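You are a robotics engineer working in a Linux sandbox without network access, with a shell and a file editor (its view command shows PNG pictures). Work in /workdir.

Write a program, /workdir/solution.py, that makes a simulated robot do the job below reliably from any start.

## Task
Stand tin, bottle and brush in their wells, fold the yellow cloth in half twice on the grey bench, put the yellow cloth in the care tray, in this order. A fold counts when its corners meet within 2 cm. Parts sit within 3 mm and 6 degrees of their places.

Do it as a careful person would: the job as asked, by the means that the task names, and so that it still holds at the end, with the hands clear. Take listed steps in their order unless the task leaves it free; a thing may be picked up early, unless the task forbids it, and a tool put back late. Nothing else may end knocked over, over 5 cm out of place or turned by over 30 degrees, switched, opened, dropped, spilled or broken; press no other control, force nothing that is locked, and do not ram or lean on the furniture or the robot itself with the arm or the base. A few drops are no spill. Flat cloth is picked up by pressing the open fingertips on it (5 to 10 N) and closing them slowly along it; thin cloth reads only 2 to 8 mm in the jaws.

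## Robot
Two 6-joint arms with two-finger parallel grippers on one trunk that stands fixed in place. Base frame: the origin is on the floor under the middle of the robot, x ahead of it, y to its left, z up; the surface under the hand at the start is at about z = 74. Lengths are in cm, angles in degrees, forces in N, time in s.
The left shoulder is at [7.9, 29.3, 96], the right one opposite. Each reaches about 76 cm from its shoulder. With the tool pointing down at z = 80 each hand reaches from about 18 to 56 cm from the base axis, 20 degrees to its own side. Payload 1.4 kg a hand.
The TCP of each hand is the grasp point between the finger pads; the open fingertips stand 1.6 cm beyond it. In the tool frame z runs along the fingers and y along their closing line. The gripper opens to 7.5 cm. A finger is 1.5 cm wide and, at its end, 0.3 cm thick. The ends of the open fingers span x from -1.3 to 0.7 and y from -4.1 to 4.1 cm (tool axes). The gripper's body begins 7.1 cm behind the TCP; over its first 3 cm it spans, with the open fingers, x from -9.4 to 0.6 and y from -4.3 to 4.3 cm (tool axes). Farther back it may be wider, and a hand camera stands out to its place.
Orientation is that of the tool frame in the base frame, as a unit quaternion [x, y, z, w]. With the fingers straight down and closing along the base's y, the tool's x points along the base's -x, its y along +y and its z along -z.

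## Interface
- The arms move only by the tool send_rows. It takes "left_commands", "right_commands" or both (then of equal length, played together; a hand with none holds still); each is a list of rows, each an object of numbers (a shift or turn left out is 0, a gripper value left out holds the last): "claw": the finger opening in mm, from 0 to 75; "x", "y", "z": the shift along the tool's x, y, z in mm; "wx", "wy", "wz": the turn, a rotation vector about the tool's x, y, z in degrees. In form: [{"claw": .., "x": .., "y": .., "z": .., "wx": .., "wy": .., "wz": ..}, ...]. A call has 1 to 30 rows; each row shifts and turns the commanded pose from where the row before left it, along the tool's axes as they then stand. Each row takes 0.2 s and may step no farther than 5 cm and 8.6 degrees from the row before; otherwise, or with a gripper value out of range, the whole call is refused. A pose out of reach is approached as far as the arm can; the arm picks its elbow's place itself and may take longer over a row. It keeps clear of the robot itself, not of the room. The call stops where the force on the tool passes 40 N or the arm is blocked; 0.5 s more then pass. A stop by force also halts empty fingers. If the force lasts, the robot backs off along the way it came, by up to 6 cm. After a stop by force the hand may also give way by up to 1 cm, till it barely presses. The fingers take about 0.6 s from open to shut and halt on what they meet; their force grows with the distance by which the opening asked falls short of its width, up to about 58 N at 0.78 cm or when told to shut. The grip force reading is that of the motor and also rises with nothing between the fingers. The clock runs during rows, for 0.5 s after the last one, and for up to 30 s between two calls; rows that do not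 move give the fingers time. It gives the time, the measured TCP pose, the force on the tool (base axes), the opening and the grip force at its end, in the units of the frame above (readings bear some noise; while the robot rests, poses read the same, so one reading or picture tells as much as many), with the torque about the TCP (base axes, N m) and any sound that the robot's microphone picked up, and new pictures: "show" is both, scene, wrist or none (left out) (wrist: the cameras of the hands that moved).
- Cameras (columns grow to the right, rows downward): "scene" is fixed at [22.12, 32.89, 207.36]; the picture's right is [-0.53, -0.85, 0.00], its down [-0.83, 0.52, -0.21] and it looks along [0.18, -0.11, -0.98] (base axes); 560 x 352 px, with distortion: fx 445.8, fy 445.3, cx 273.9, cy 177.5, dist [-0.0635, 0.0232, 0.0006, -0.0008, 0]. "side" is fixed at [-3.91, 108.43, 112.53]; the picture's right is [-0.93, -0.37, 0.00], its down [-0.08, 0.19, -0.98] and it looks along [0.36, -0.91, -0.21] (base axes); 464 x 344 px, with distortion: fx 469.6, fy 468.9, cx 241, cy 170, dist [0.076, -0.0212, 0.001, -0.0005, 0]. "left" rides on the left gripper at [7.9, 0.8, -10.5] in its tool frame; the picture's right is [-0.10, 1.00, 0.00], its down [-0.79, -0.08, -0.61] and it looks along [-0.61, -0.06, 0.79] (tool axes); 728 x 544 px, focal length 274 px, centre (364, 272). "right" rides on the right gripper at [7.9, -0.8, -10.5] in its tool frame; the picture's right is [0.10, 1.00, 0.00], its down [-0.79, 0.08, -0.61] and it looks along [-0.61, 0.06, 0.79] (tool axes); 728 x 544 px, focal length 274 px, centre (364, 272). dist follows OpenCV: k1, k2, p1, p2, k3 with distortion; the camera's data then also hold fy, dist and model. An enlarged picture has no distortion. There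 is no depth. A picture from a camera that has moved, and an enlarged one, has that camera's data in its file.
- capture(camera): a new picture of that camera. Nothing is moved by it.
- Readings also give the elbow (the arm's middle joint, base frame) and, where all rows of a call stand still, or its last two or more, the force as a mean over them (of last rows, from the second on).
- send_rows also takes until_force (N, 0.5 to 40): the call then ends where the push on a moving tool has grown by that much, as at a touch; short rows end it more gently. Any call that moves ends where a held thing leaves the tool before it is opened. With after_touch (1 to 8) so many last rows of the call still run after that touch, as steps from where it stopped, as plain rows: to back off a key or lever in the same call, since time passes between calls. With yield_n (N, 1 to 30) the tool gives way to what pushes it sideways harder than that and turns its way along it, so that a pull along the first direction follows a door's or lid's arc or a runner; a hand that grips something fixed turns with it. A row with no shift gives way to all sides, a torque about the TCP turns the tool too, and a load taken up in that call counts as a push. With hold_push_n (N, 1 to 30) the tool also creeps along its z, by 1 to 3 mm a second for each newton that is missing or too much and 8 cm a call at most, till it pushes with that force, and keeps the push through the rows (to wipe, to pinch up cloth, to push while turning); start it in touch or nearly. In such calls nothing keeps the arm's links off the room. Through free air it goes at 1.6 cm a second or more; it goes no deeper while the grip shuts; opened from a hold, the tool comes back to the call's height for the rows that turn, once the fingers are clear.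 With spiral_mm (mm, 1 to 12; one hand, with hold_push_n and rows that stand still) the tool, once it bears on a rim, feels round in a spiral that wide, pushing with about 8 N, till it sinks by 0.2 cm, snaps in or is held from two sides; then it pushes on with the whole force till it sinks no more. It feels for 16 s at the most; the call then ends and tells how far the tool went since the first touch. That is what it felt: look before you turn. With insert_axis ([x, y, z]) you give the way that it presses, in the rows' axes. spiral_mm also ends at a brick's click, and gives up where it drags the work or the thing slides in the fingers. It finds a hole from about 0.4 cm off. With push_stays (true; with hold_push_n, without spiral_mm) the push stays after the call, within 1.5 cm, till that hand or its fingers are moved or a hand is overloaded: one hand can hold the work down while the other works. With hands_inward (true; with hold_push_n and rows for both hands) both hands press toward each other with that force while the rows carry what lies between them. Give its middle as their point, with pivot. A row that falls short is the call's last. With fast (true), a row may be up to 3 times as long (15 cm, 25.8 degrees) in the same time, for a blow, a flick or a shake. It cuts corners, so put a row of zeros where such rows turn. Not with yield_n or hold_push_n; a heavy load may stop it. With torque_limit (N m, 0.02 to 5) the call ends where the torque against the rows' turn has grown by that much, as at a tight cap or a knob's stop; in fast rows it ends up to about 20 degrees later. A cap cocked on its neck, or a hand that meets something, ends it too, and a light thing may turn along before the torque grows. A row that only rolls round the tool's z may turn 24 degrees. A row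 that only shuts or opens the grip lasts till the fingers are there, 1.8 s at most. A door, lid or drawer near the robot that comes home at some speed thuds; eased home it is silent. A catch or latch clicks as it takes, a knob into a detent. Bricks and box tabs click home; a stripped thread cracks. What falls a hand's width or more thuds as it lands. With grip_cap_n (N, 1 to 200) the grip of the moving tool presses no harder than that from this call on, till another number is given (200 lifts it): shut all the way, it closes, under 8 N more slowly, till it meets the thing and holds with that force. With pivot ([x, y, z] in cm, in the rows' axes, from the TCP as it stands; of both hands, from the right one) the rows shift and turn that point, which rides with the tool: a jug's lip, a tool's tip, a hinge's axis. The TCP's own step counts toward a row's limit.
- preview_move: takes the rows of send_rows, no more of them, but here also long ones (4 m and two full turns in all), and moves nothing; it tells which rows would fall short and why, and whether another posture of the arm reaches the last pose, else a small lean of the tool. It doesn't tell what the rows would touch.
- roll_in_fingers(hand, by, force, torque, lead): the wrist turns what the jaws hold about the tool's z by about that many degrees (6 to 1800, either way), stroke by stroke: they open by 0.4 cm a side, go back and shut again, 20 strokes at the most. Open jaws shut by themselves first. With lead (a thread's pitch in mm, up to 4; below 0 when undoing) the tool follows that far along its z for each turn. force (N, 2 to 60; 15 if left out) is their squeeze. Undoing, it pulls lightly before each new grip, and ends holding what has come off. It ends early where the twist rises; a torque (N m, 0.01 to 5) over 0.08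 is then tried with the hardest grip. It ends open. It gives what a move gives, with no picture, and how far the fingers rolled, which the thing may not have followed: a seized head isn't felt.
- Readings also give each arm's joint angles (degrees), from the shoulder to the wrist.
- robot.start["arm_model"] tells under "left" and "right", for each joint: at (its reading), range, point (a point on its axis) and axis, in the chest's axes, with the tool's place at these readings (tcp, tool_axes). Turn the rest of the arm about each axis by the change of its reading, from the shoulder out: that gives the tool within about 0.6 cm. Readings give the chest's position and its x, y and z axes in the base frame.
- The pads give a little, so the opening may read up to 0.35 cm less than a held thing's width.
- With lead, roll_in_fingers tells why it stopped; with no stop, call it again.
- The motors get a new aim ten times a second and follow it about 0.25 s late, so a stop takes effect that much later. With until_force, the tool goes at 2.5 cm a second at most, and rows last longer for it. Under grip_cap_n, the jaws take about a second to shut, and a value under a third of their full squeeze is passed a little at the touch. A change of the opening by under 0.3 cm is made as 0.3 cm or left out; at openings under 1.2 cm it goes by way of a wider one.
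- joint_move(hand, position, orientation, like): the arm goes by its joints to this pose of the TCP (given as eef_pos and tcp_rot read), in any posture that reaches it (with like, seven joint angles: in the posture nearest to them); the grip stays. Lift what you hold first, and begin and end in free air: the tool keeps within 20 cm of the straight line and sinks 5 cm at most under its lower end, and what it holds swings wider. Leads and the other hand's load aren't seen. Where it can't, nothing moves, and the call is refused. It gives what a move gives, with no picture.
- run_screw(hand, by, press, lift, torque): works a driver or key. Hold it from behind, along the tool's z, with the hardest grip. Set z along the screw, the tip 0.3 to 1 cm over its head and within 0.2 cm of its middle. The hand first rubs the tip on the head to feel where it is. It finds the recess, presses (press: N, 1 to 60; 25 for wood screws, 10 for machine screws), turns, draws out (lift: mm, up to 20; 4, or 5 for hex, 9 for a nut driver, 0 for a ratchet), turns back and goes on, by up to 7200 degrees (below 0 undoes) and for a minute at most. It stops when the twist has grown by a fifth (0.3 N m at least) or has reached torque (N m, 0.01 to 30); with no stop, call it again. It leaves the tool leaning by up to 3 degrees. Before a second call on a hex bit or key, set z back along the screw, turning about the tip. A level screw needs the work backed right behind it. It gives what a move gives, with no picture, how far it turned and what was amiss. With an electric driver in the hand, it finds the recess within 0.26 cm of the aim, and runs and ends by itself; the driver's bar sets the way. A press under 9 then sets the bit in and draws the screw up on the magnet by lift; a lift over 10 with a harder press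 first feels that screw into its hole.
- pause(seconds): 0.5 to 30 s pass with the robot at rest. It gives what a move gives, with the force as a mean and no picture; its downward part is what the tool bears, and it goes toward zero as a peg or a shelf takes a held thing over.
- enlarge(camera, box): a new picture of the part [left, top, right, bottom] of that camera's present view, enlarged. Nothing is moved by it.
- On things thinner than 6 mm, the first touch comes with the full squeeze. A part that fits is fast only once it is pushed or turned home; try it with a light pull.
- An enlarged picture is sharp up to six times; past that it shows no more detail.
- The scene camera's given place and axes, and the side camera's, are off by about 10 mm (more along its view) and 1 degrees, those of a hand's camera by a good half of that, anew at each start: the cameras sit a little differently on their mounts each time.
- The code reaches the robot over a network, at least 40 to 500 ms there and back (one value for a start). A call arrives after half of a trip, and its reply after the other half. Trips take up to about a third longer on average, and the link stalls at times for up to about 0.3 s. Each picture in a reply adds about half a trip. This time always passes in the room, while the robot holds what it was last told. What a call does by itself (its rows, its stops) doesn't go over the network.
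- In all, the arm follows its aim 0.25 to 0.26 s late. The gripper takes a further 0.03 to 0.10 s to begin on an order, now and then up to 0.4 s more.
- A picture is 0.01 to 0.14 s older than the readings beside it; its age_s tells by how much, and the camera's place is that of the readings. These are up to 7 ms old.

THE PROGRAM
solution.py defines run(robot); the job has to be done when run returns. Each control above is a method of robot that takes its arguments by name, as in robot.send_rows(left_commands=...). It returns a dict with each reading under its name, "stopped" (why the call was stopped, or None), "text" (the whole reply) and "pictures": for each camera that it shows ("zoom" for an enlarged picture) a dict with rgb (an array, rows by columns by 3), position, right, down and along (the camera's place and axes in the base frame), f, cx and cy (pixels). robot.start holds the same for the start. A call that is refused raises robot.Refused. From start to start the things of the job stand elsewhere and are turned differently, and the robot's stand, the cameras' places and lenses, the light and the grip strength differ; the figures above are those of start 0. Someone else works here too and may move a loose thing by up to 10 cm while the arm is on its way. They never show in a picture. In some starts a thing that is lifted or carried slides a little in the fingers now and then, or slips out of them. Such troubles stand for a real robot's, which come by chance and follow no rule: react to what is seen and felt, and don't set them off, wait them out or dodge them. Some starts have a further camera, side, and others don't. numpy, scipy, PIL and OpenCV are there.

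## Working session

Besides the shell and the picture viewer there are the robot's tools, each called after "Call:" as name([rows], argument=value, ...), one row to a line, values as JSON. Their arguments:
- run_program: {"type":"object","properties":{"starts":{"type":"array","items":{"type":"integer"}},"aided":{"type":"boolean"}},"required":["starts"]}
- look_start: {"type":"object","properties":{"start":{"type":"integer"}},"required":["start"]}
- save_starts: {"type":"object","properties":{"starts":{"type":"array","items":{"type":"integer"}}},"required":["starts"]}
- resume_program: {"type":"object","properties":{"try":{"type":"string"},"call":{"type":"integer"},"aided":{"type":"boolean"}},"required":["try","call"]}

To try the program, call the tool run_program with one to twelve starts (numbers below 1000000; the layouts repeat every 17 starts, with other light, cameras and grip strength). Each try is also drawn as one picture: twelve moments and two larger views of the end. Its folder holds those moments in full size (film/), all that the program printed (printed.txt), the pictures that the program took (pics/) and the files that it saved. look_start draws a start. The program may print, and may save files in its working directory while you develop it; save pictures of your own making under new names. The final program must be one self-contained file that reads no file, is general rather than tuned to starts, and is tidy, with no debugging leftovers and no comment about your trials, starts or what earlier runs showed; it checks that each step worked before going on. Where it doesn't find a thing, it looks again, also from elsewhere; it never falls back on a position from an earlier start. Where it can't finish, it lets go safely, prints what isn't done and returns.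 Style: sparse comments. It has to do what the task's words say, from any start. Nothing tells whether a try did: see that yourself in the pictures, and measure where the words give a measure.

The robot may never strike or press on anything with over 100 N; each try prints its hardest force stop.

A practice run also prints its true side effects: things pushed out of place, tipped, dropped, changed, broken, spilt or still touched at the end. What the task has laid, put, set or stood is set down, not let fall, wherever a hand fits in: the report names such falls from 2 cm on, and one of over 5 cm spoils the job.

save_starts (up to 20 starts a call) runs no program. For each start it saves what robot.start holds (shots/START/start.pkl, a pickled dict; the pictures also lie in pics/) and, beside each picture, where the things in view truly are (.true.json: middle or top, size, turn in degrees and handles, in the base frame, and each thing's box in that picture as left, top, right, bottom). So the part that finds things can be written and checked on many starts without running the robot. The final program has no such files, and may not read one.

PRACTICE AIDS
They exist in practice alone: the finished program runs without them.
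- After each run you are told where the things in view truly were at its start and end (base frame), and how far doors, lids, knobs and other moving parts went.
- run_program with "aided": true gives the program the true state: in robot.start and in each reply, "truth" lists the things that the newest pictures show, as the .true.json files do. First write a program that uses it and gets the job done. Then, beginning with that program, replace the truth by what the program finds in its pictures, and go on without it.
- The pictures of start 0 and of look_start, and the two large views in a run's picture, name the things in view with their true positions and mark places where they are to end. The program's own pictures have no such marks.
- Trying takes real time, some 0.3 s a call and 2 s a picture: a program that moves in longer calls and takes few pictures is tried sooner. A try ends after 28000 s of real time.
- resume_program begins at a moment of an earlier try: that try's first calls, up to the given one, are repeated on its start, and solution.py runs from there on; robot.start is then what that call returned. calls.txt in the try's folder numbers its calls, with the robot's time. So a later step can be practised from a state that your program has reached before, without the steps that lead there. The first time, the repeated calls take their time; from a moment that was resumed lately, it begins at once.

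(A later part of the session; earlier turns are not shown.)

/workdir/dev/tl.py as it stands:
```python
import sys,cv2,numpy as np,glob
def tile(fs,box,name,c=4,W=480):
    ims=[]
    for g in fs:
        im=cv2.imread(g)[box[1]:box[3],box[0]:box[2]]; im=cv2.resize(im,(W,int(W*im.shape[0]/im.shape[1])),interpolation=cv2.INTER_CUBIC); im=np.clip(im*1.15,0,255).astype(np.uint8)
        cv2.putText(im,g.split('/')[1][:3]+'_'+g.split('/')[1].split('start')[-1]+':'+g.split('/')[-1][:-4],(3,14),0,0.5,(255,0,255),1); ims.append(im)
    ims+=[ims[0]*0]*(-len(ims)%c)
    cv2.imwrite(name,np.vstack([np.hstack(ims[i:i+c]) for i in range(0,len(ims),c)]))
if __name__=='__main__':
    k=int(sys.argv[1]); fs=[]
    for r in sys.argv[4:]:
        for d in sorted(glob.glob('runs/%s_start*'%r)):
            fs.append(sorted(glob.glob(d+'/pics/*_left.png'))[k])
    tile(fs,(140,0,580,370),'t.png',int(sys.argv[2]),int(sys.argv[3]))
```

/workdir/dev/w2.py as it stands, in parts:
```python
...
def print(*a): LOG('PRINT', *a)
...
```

```bash
cd /workdir; for r in 075 076; do for s in 102 103 104 105 106 107 108 109 110 111 112 113; do echo "$r $s $(grep -B6 '^TAKE_END' runs/${r}_start$s/dbg.txt | grep send_rows | tail -4 | sed -E 's/.* l p=//; s/T=\[[^]]*\]//' | tr -d '[],' | tr '\n' '|')"; done; done; python3 - <<'E'
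import pickle,zlib,base64,glob,numpy as np
np.set_printoptions(precision=2,suppress=True,linewidth=200)
for d in sorted(glob.glob('runs/076_start*')):
    s=pickle.loads(zlib.decompress(base64.b64decode(open(d+'/strip.state').read())))
    print(d[-3:],s['arms'][0]['errors'])
E
```

```text
075 102 33.72 16.01 75.51 F=-4.4 0.7 9.9  w=2.91 g=0 |34.78 16.12 75.51 F=-5.4 0.7 9.3  w=1.46 g=0 |34.98 16.11 75.53 F=-1.3 -0.1 10.1  w=0.40 g=58 |35.04 15.98 79.43 F=0.0 0.7 -1.4  w=0.40 g=58 |
075 103 38.82 5.74 75.83 F=-5.0 1.6 9.2  w=3.01 g=0 |40.31 5.91 75.9 F=-5.5 1.5 8.4  w=1.28 g=2 |40.39 5.95 75.88 F=-2.7 -1.6 11.4  w=0.38 g=51 |40.18 5.92 79.46 F=0.9 1.0 -1.5  w=0.38 g=50 |
075 104 34.42 10.32 75.77 F=-4.5 0.9 7.9  w=3.07 g=0 |35.44 10.52 75.77 F=-4.2 0.9 9.9  w=1.27 g=0 |35.55 10.47 75.82 F=-3.3 0.4 10.8  w=0.65 g=16 |35.47 10.34 79.77 F=0.3 0.1 -2.7  w=0.55 g=9 |
075 105 38.82 4.25 75.84 F=-5.3 1.8 8.6  w=2.95 g=0 |39.91 4.43 75.87 F=-4.9 0.7 9.8  w=1.22 g=1 |40.08 4.41 75.87 F=-3.5 0.0 9.9  w=0.68 g=22 |39.82 4.41 79.46 F=0.0 0.1 -2.9  w=0.50 g=12 |
075 106 37.97 6.77 75.51 F=-4.9 2.1 9.2  w=3.03 g=0 |39.5 6.84 75.52 F=-4.4 0.2 9.8  w=1.29 g=0 |39.74 6.75 75.54 F=-1.2 -0.9 11.0  w=0.34 g=52 |39.74 6.62 79.13 F=-0.1 -0.3 -2.0  w=0.34 g=52 |
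075 107 38.82 4.42 75.83 F=-4.3 2.2 7.7  w=3.00 g=0 |40.05 4.57 75.81 F=-4.9 2.8 8.8  w=1.27 g=0 |40.24 4.49 75.88 F=-2.8 -0.6 9.4  w=0.43 g=53 |40.1 4.45 79.42 F=-0.1 0.7 -1.0  w=0.38 g=53 |
075 108 34.08 14.9 75.92 F=-3.8 0.9 11.4  w=3.14 g=0 |35.53 14.97 75.96 F=-3.5 0.6 9.9  w=1.32 g=0 |35.64 14.97 76.0 F=-2.4 -0.5 10.1  w=0.40 g=60 |35.71 14.86 79.9 F=-0.4 -0.4 -1.9  w=0.40 g=60 |
075 109 38.0 7.89 75.45 F=-5.8 1.3 9.8  w=3.00 g=0 |39.65 8.0 75.45 F=-4.4 0.2 9.6  w=1.34 g=2 |39.77 8.01 75.5 F=-3.8 -0.5 10.2  w=0.38 g=16 |39.64 7.91 79.3 F=0.5 0.7 -1.0  w=0.36 g=15 |
075 110 39.25 7.79 75.81 F=-4.9 1.0 7.9  w=2.96 g=0 |40.75 8.01 75.81 F=-3.5 1.4 8.7  w=1.29 g=3 |40.81 8.0 75.84 F=-2.8 -0.4 8.3  w=0.58 g=12 |40.57 8.02 79.4 F=-0.1 0.1 -2.5  w=0.53 g=10 |
075 111 33.13 4.65 75.86 F=-3.2 2.1 7.7  w=2.99 g=0 |34.65 4.87 75.85 F=-3.5 2.0 9.1  w=1.27 g=0 |34.8 4.84 75.87 F=-2.5 -0.3 10.1  w=0.65 g=17 |34.56 4.92 79.63 F=-0.1 0.1 -2.4  w=0.55 g=11 |
075 112 33.62 10.12 76.06 F=-4.4 1.3 8.6  w=3.09 g=0 |35.25 10.21 76.07 F=-4.4 1.4 8.1  w=1.39 g=0 |35.44 10.23 76.1 F=-1.8 0.6 11.0  w=0.54 g=9 |35.39 10.23 79.93 F=0.4 0.0 -1.5  w=0.31 g=59 |
075 113 38.27 5.49 75.63 F=-4.4 1.5 9.1  w=3.06 g=0 |39.71 5.62 75.66 F=-3.1 0.8 9.2  w=1.27 g=1 |39.73 5.62 75.67 F=-1.5 -1.0 11.0  w=0.68 g=18 |39.63 5.52 79.28 F=0.1 -0.4 -1.9  w=0.52 g=10 |
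076 102 33.43 15.92 75.49 F=-4.5 0.7 13.3  w=2.98 g=0 |34.95 16.08 75.51 F=-4.4 -0.1 9.5  w=1.30 g=0 |35.06 16.05 75.55 F=-3.2 -0.2 9.2  w=0.74 g=20 |35.08 15.96 79.52 F=-0.6 -0.2 -1.9  w=0.56 g=10 |
076 103 39.25 4.57 75.86 F=-4.6 1.4 8.6  w=3.04 g=0 |40.84 4.78 75.87 F=-4.3 2.7 8.9  w=1.22 g=3 |40.88 4.71 75.89 F=-2.1 -0.1 10.1  w=0.42 g=50 |40.9 4.67 79.57 F=-0.4 1.1 -2.1  w=0.38 g=51 |
076 104 34.19 9.8 75.75 F=-4.1 1.2 9.6  w=2.96 g=0 |35.49 9.89 75.79 F=-3.7 1.0 9.4  w=1.27 g=0 |35.56 9.89 75.81 F=-3.4 0.2 10.2  w=0.57 g=10 |35.63 9.76 79.76 F=0.1 0.3 -2.7  w=0.29 g=54 |
076 105 38.61 4.37 75.84 F=-4.3 2.9 8.6  w=3.17 g=0 |39.97 4.43 75.87 F=-5.0 1.8 8.6  w=1.40 g=3 |40.09 4.39 75.91 F=-3.7 0.3 11.8  w=0.43 g=52 |39.94 4.42 79.51 F=-0.3 0.3 -1.8  w=0.40 g=52 |
076 106 38.54 6.57 75.5 F=-4.5 2.0 8.1  w=3.09 g=0 |40.06 6.66 75.49 F=-4.8 0.4 8.2  w=1.33 g=2 |40.18 6.64 75.52 F=-3.6 0.6 10.4  w=0.71 g=25 |40.01 6.61 79.2 F=-0.7 0.6 -1.3  w=0.44 g=52 |
076 107 38.91 4.69 75.79 F=-4.7 2.9 9.6  w=3.00 g=0 |40.17 4.82 75.82 F=-4.0 1.6 8.3  w=1.35 g=2 |40.45 4.85 75.87 F=-2.0 0.2 9.6  w=0.54 g=12 |40.29 4.91 79.53 F=0.3 0.4 -2.0  w=0.51 g=11 |
076 108 34.06 14.92 75.92 F=-4.2 0.6 11.4  w=3.07 g=0 |35.44 14.99 75.97 F=-4.3 0.4 10.4  w=1.29 g=2 |35.51 14.91 75.98 F=-3.7 -0.5 10.5  w=0.43 g=60 |35.53 14.78 79.85 F=-0.2 -0.5 -2.0  w=0.43 g=60 |
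076 109 38.18 7.16 75.44 F=-3.7 2.3 8.5  w=3.13 g=0 |39.41 7.35 75.45 F=-4.4 1.6 9.1  w=1.34 g=5 |39.58 7.31 75.44 F=-3.7 1.4 10.3  w=0.61 g=16 |39.48 7.36 79.14 F=-0.8 0.2 -2.6  w=0.42 g=50 |
076 110 39.23 6.89 75.79 F=-5.2 1.2 7.3  w=2.96 g=0 |40.62 7.02 75.82 F=-4.8 0.7 7.9  w=1.33 g=4 |40.76 7.03 75.82 F=-1.6 -1.1 11.2  w=0.41 g=58 |40.67 6.97 79.49 F=-0.3 -0.7 -1.7  w=0.40 g=58 |
076 111 33.46 4.13 75.86 F=-5.0 1.9 9.5  w=3.04 g=0 |35.09 4.38 75.86 F=-3.8 1.5 8.3  w=1.30 g=0 |35.4 4.3 75.87 F=-3.1 0.8 9.0  w=0.62 g=23 |35.35 4.38 79.54 F=0.1 0.8 -2.4  w=0.42 g=56 |
076 112 33.45 9.35 76.04 F=-5.6 1.7 11.4  w=3.03 g=0 |35.55 9.54 76.08 F=-4.8 1.5 9.0  w=1.29 g=0 |35.66 9.52 76.11 F=-1.0 -0.1 9.8  w=0.71 g=19 |35.72 9.61 80.1 F=0.3 -0.7 -1.4  w=0.58 g=9 |
076 113 38.15 5.73 75.62 F=-6.0 1.5 7.2  w=3.03 g=1 |39.75 5.83 75.65 F=-4.3 1.9 8.7  w=1.34 g=5 |40.01 5.72 75.67 F=-2.9 0.2 9.9  w=0.42 g=59 |39.89 5.65 79.29 F=0.3 0.6 -1.8  w=0.40 g=59 |
102 [-0.09  0.57  0.12 -2.94  1.72 -1.33  0.09 -1.   -0.72 -1.95  1.    0.02  0.02 -0.1   0.34 -0.17 -0.12 -1.71]
103 [-0.07  0.18  0.59  1.12  2.04  1.99  0.14 -1.07 -0.52  0.56  1.43 -0.33  0.3   0.52 -0.32  0.11 -0.04  0.1 ]
104 [-0.08  0.08  0.53  0.06  1.15  3.38  0.1  -1.27 -0.6   1.59 -1.18 -0.58 -0.66  0.27 -0.04  0.08  0.33  1.09]
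105 [-0.07 -0.11  0.74  1.65  1.23 -2.74  0.03 -1.17 -0.3  -0.45  1.41 -0.42 -0.02 -0.19  0.01 -0.53 -0.41  0.04]
106 [ 0.01 -0.18 -0.37 -2.42  0.01 -2.57  0.12 -0.68  0.61 -2.09 -2.3  -0.87 -0.19 -0.08 -0.4   0.28  0.61  0.25]
107 [-0.11  0.26  0.82 -0.49  0.04  1.42  0.1  -1.05 -0.41  0.68  3.4  -0.    0.1   0.08 -0.1  -0.61 -0.25 -0.93]
108 [-0.09  0.04 -0.11  1.85 -0.42  2.31  0.08 -0.84 -0.31  1.26 -0.99 -0.89  0.17  0.52  0.2   0.36 -0.49  0.86]
109 [ 0.19  0.21  0.17 -3.98  0.18 -0.84  0.13 -0.76  1.97 -1.77 -3.46 -0.14 -0.03  0.59 -0.32 -0.34 -0.49 -0.44]
110 [-0.07 -0.38 -0.13  0.92 -0.96  1.98  0.08 -0.84 -0.6  -0.88 -1.48 -0.94  0.25 -0.03 -0.15 -0.48 -0.02 -0.04]
111 [ 0.1   0.24 -0.43  0.66 -0.71 -0.46  0.04 -0.64  1.03 -1.03 -0.84 -0.59 -0.21  0.04  0.29  0.26 -0.68  0.65]
112 [ 0.13  0.47  0.81  1.7  -1.29  3.26  0.11 -0.8   1.29  0.72  0.3  -0.1   0.04  0.25  0.2   0.51 -0.35 -0.08]
113 [-0.07 -0.42  0.15  0.06  2.35 -0.35  0.07 -1.03 -0.19 -2.79 -0.57 -1.05  0.21 -0.12 -0.49  0.06  0.64  0.44]
```

```bash
cd /workdir; python3 - <<'E'
import sys,glob
sys.path.insert(0,'dev')
from tl import tile
import cv2,numpy as np
rows=[]
for d in ('078_start133','077_start126','077_start127','077_start125','078_start135','078_start136','078_start141'):
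    R=sorted(glob.glob('runs/%s/pics/*_right.png'%d)); L=sorted(glob.glob('runs/%s/pics/*_left.png'%d))
    k=int(L[-6].split('/')[-1][:3]); R=[f for f in R if int(f.split('/')[-1][:3])<k]
    tile([R[-3]],(180,100,520,330),'a.png',1,320); tile([R[-1]],(220,100,560,330),'b.png',1,320); tile([L[-6]],(130,50,600,368),'c.png',1,320); tile([L[-5]],(170,110,580,387),'d.png',1,320); tile([L[-3]],(180,0,728,371),'e.png',1,320); tile([L[-2]],(140,0,660,352),'f.png',1,320)
    rows.append(np.hstack([cv2.imread(f+'.png')[:215] for f in 'abcdef']))
cv2.imwrite('t.png',np.vstack(rows))
E
rm a.png b.png c.png d.png e.png f.png
```

```text
(no output)
```

View /workdir/t.png

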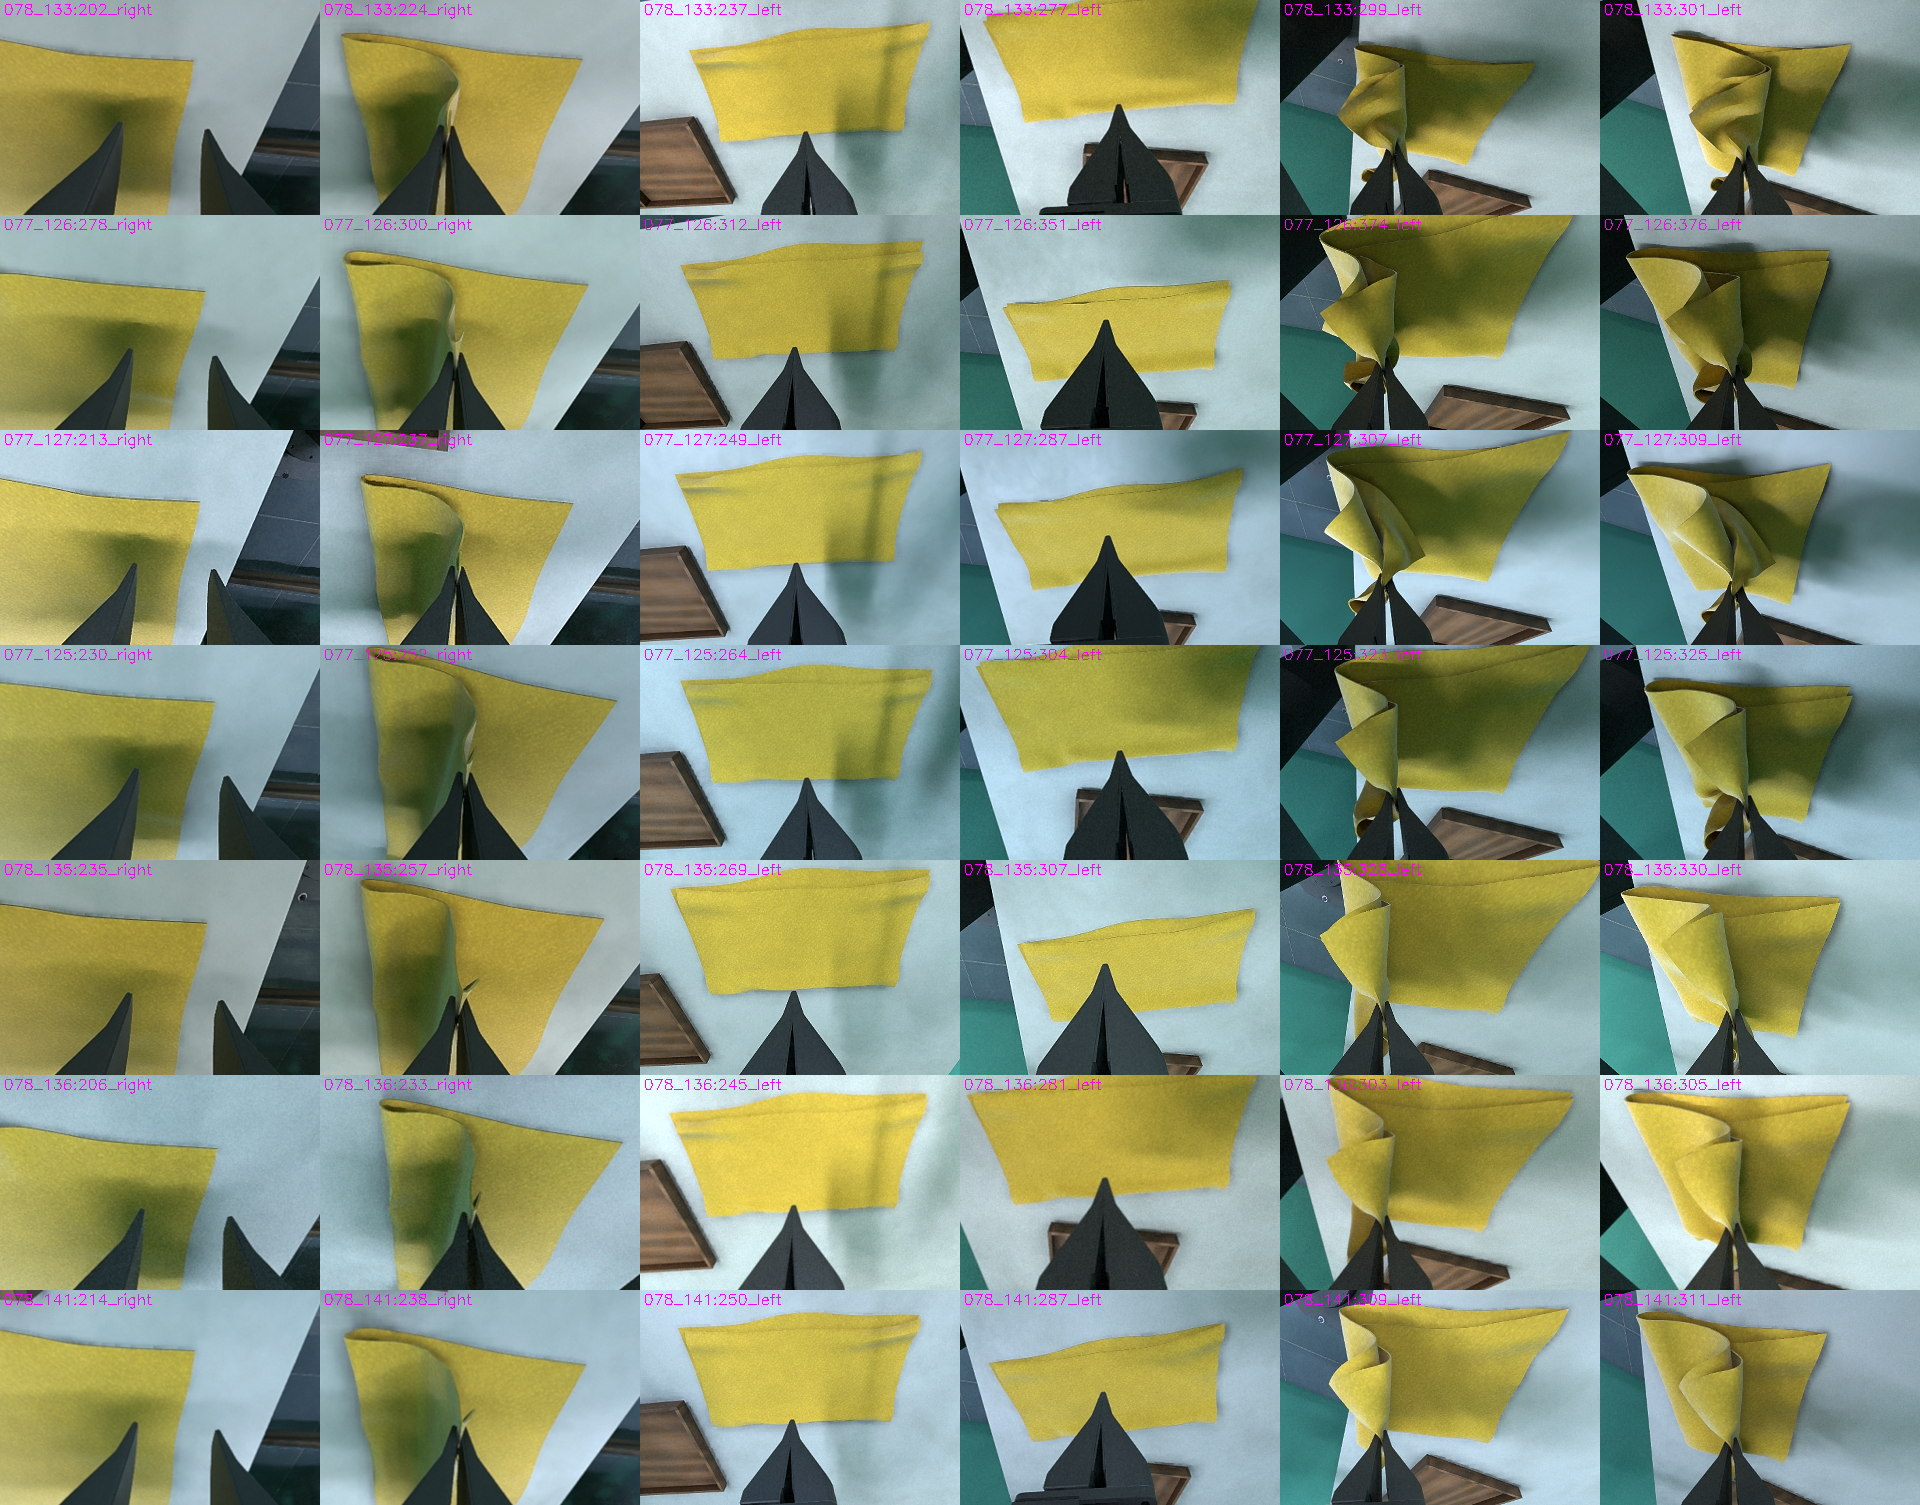

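```bash
cd /workdir; cat dev/z2.py; echo ------; cat dev/z3.py; echo ------; cat dev/z4.py; sed -n 1,77p src/c_tray.py | grep -n "^def \|^[A-Z]"
```

```text
from z1 import *
for d in sorted(glob.glob('runs/075_start*')):
    (L,R),s=state(d,'strip'); fs,hit=shots(d,'TAKE_END'); h=hit[-1]
    _,ts=shots(d,'TURN_STRIP')
    sh=Sheet(cloth_outline(view_of(fs[ts[0]],L,0.0),0.4),12)
    place=s['extra']['place']; way=sh.far
    tipx=(sh.corners[0]+7.2*sh.right+2*way)[0]
    corner=sh.corners[3]-(max(tipx-max(place[0]-10.5,21),0)/way[0]+1)*way
    out=[corner[:2]]
    for f in fs[h:h+2]:
        r=far_end(view_of(f,L,0.4),corner,way,sh.width/2+1.3)
        if r: corner,way=r
        out+=[r is not None,corner[:2],round(bearing(way))]
    print(d[-3:],*out)
    # reach of the first fold
    P=place+[4.5,7.5,0]; res=[]
    for arm in (L,R):
        rot=pointing(-arm.side*90,15)
        for o,hh in ((3.5,26),(-5,29.4),(6.5,23.6),(17.5,13.1),(10,10.5),(0,3)):
            try: p=carried(arm,rot,P+arm.side*12.5*LEFT+o*AHEAD+hh*UP); res.append(round(norm(turn_vector(p[:3,:3]@rot.T))))
            except Unfinished: res.append('X')
    print('    ',P[:2],res)
    # in tray
    fs,hit=shots(d,'IS_IN')
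------
from z1 import *
run=sys.argv[1]
for d in sorted(glob.glob('runs/%s_start*'%run)):
    try: (L,R),s=state(d,'strip'); _,s2=state(d,'stack')
    except Exception: continue
    fs,hit=shots(d,'TAKE_END'); h=hit[-1]
    _,ts=shots(d,'TURN_STRIP')
    sh=Sheet(cloth_outline(view_of(fs[ts[0]],L,0.0),0.4),12)
    place=s['extra']['place']; way=sh.far
    tipx=(sh.corners[0]+7.2*sh.right+2*way)[0]
    corner=sh.corners[3]-(max(tipx-max(place[0]-10.5,21),0)/way[0]+1)*way
    out=[]
    for f in fs[h:h+2]:
        v=view_of(f,L,0.4); r=far_end(v,corner,way,sh.width/2+1.3)
        if r: corner,way=r
        seen=cloth_corner(v,corner,unit(way+np.cross(UP,way)),3) is not None
        out+=[seen,corner[:2],round(bearing(way))]
    C=apply(s2['rig']['TW'],s2['truth']['yellow cloth']['own_corners'])[s2['rig']['o']]
    M=turn([0,0,-bearing(way)])
    print(d[-3:],'strip dir %.0f'%bearing(sh.far),*out,'| rel. to estimate: LB',(M@(C[3]-corner))[:2],'LT',(M@(C[0]-corner))[:2],'RT',(M@(C[1]-corner))[:2],'RB',(M@(C[2]-corner))[:2])
    print('     ',[l.strip()[9:] for l in open(d+'/dbg.txt') if l.startswith('TAKE_END')])
------
from z1 import *
rows=[]
for run in sys.argv[1:]:
  for d in sorted(glob.glob('runs/%s_start*'%run)):
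    try: (L,R),s=state(d,'strip')
    except Exception: continue
    fs,hit=shots(d,'TAKE_END'); h=hit[-1]
    _,ts=shots(d,'TURN_STRIP')
    sh=Sheet(cloth_outline(view_of(fs[ts[0]],L,0.0),0.4),12)
    place=s['extra']['place']; way=sh.far
    tipx=(sh.corners[0]+7.2*sh.right+2*way)[0]
    corner=sh.corners[3]-(max(tipx-max(place[0]-10.5,21),0)/way[0]+1)*way
    for f in fs[h:h+2]:
        v=view_of(f,L,0.4); r=far_end(v,corner,way,sh.width/2+1.3)
        if r: corner,way=r
    across=np.cross(UP,way)
    o=cloth_outline(v,0.5)-corner; a,l=o@way,o@across
    m=(l>-3.5)
    k=(-a+0.6*l)[m].argmax() if m.any() else None
    side=fit_side(cloth_outline(v),corner-12*way,corner-1*way,2.5)
    ro=cloth_outline(v); rr=cloth_corner(v,corner-16*across,unit(way-across),4)
    rs=None if rr is None else fit_side(ro,rr-7*way,rr-0.7*way,2.0)
    crease=None if k is None else fit_side(cloth_outline(v,0.6),corner+a[m][k]*way-1*across,corner+a[m][k]*way-12*across,2.5)
    tip=tip_of(L.pose)-corner
    line=[x for x in open(d+'/dbg.txt') if x.startswith('FOLD_OVER')][-1]
    n=np.array([float(x) for x in re.findall(r'-?\d+\.\d',line)][:9]).reshape(3,3)
    T=(n[1]+n[2])/2-n[0]/2
    print(run,d[-3:],'Lleft %.1f'%norm(sh.corners[3]-sh.corners[0]),'crease end',None if k is None else np.array([a[m][k],l[m][k]]),'tip',np.array([tip@way,tip@across]),
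      'left side %s'%(None if side is None else round(bearing(side[1])-bearing(way))),'right side %s'%(None if rs is None else round(bearing(rs[1])-bearing(way))),'crease %s'%(None if crease is None else round(bearing(crease[1])+90-bearing(way))),'T-B',T[:2])
3:TRAY_HALF, TRAY_TOP, TRAY_FLOOR, WELL_WALL, DIVIDER = (10.5, 18.0), 2.4, 0.6, 0.49, -3.3
4:TIN_WELL, BOTTLE_WELL, BRUSH_WELL, CLOTH_BAY = (5.71, -10.53), (-4.0, -14.03), (-4.0, -7.41), (0.0, 7.2)
5:TO_BROWN, TO_PALE = (1.0, -1.0, 0.0), (-0.25, 0.35, 0.35)
8:def rim_edges(eye):
12:def tray_edges(eye):
23:def beyond_tray(tray, places):
28:def tray_pattern():
39:def tray_merit(view):
53:def align_tray(view, guess, pivot, doubt):
63:def search_tray(view):
```

```bash
cd /workdir && ls && ls src dev bak && wc -l src/* solution.py && cat dev/build.sh
```

```text
__pycache__
bak
dev
insp.py
m_left0.png
m_left1.png
m_right0.png
m_right1.png
m_scene0.png
m_scene1.png
pics
runs
shots
solution.py
src
start0
t.png
t1.png
t2.png
t3.png
t4.png
bak:
src_a
src_b
src_c
src_d
src_e
src_f
src_g
src_h
src_i
src_j
src_k
src_l
src_m
src_n
src_o
src_p
src_q
src_r
src_s
src_t
src_u
src_v
src_w

dev:
IM.pkl
X.pkl
after.py
after2.py
base.py
build.sh
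c1.py
c2.py
cal.pkl
cal2.pkl
cat.py
cd.py
cd2.py
cl0.py
cl1.py
cl2.py
cl3.py
cl4.py
cl5.py
cl6.py
cl7.py
cl8.py
crop.py
dbg.py
dk.py
f1.py
f2.py
f3.py
fit0.py
k1.py
k2.py
k3.py
k4.py
ksum.sh
last.py
ld.py
ld2.py
lib0.py
m1.py
m2.py
mont.py
nop.py
obs0.pkl
p1.py
p2.py
p3.py
p3sum.sh
pick.py
pnp0.py
psum.sh
r0.py
r1.py
r2.py
r3.py
r4.py
r5.py
s9.py
shot.py
st.py
states.py
states.sh
sum.sh
t1.py
t10.py
t11.py
t12.py
t13.py
t14.py
t15.py
t16.py
t17.py
t18.py
t19.py
t2.py
t20.py
t21.py
t22.py
t23.py
t24.py
t25.py
t3.py
t4.py
t5.py
t6.py
t7.py
t8.py
t9.py
t_inner.py
t_steer.py
tile.py
tl.py
undef.py
v1.py
v2.py
v3.py
v4.py
v5.py
v6.py
v7.py
v8.py
v9.py
w1.py
w2.py
wsum.sh
x1.py
x10.py
x11.py
x12.py
x13.py
x14.py
x15.py
x16.py
x2.py
x3.py
x4.py
x5.py
x6.py
x7.py
x8.py
x9.py
y1.py
y2.py
y3.py
y4.py
z1.py
z2.py
z3.py
z4.py

src:
a_geometry.py
b_pictures.py
c_tray.py
d_arm.py
e_rig.py
f_parts.py
g_handling.py
h_cloth.py
i_folding.py
j_job.py
   108 src/a_geometry.py
   162 src/b_pictures.py
    77 src/c_tray.py
   216 src/d_arm.py
   213 src/e_rig.py
   223 src/f_parts.py
   416 src/g_handling.py
    88 src/h_cloth.py
   508 src/i_folding.py
    54 src/j_job.py
  2065 solution.py
  4130 total
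#!/bin/bash
# usage: build.sh [extra dev file]
cd /workdir; cat src/*.py > solution.py
for f in "$@"; do cat $f >> solution.py; done
```

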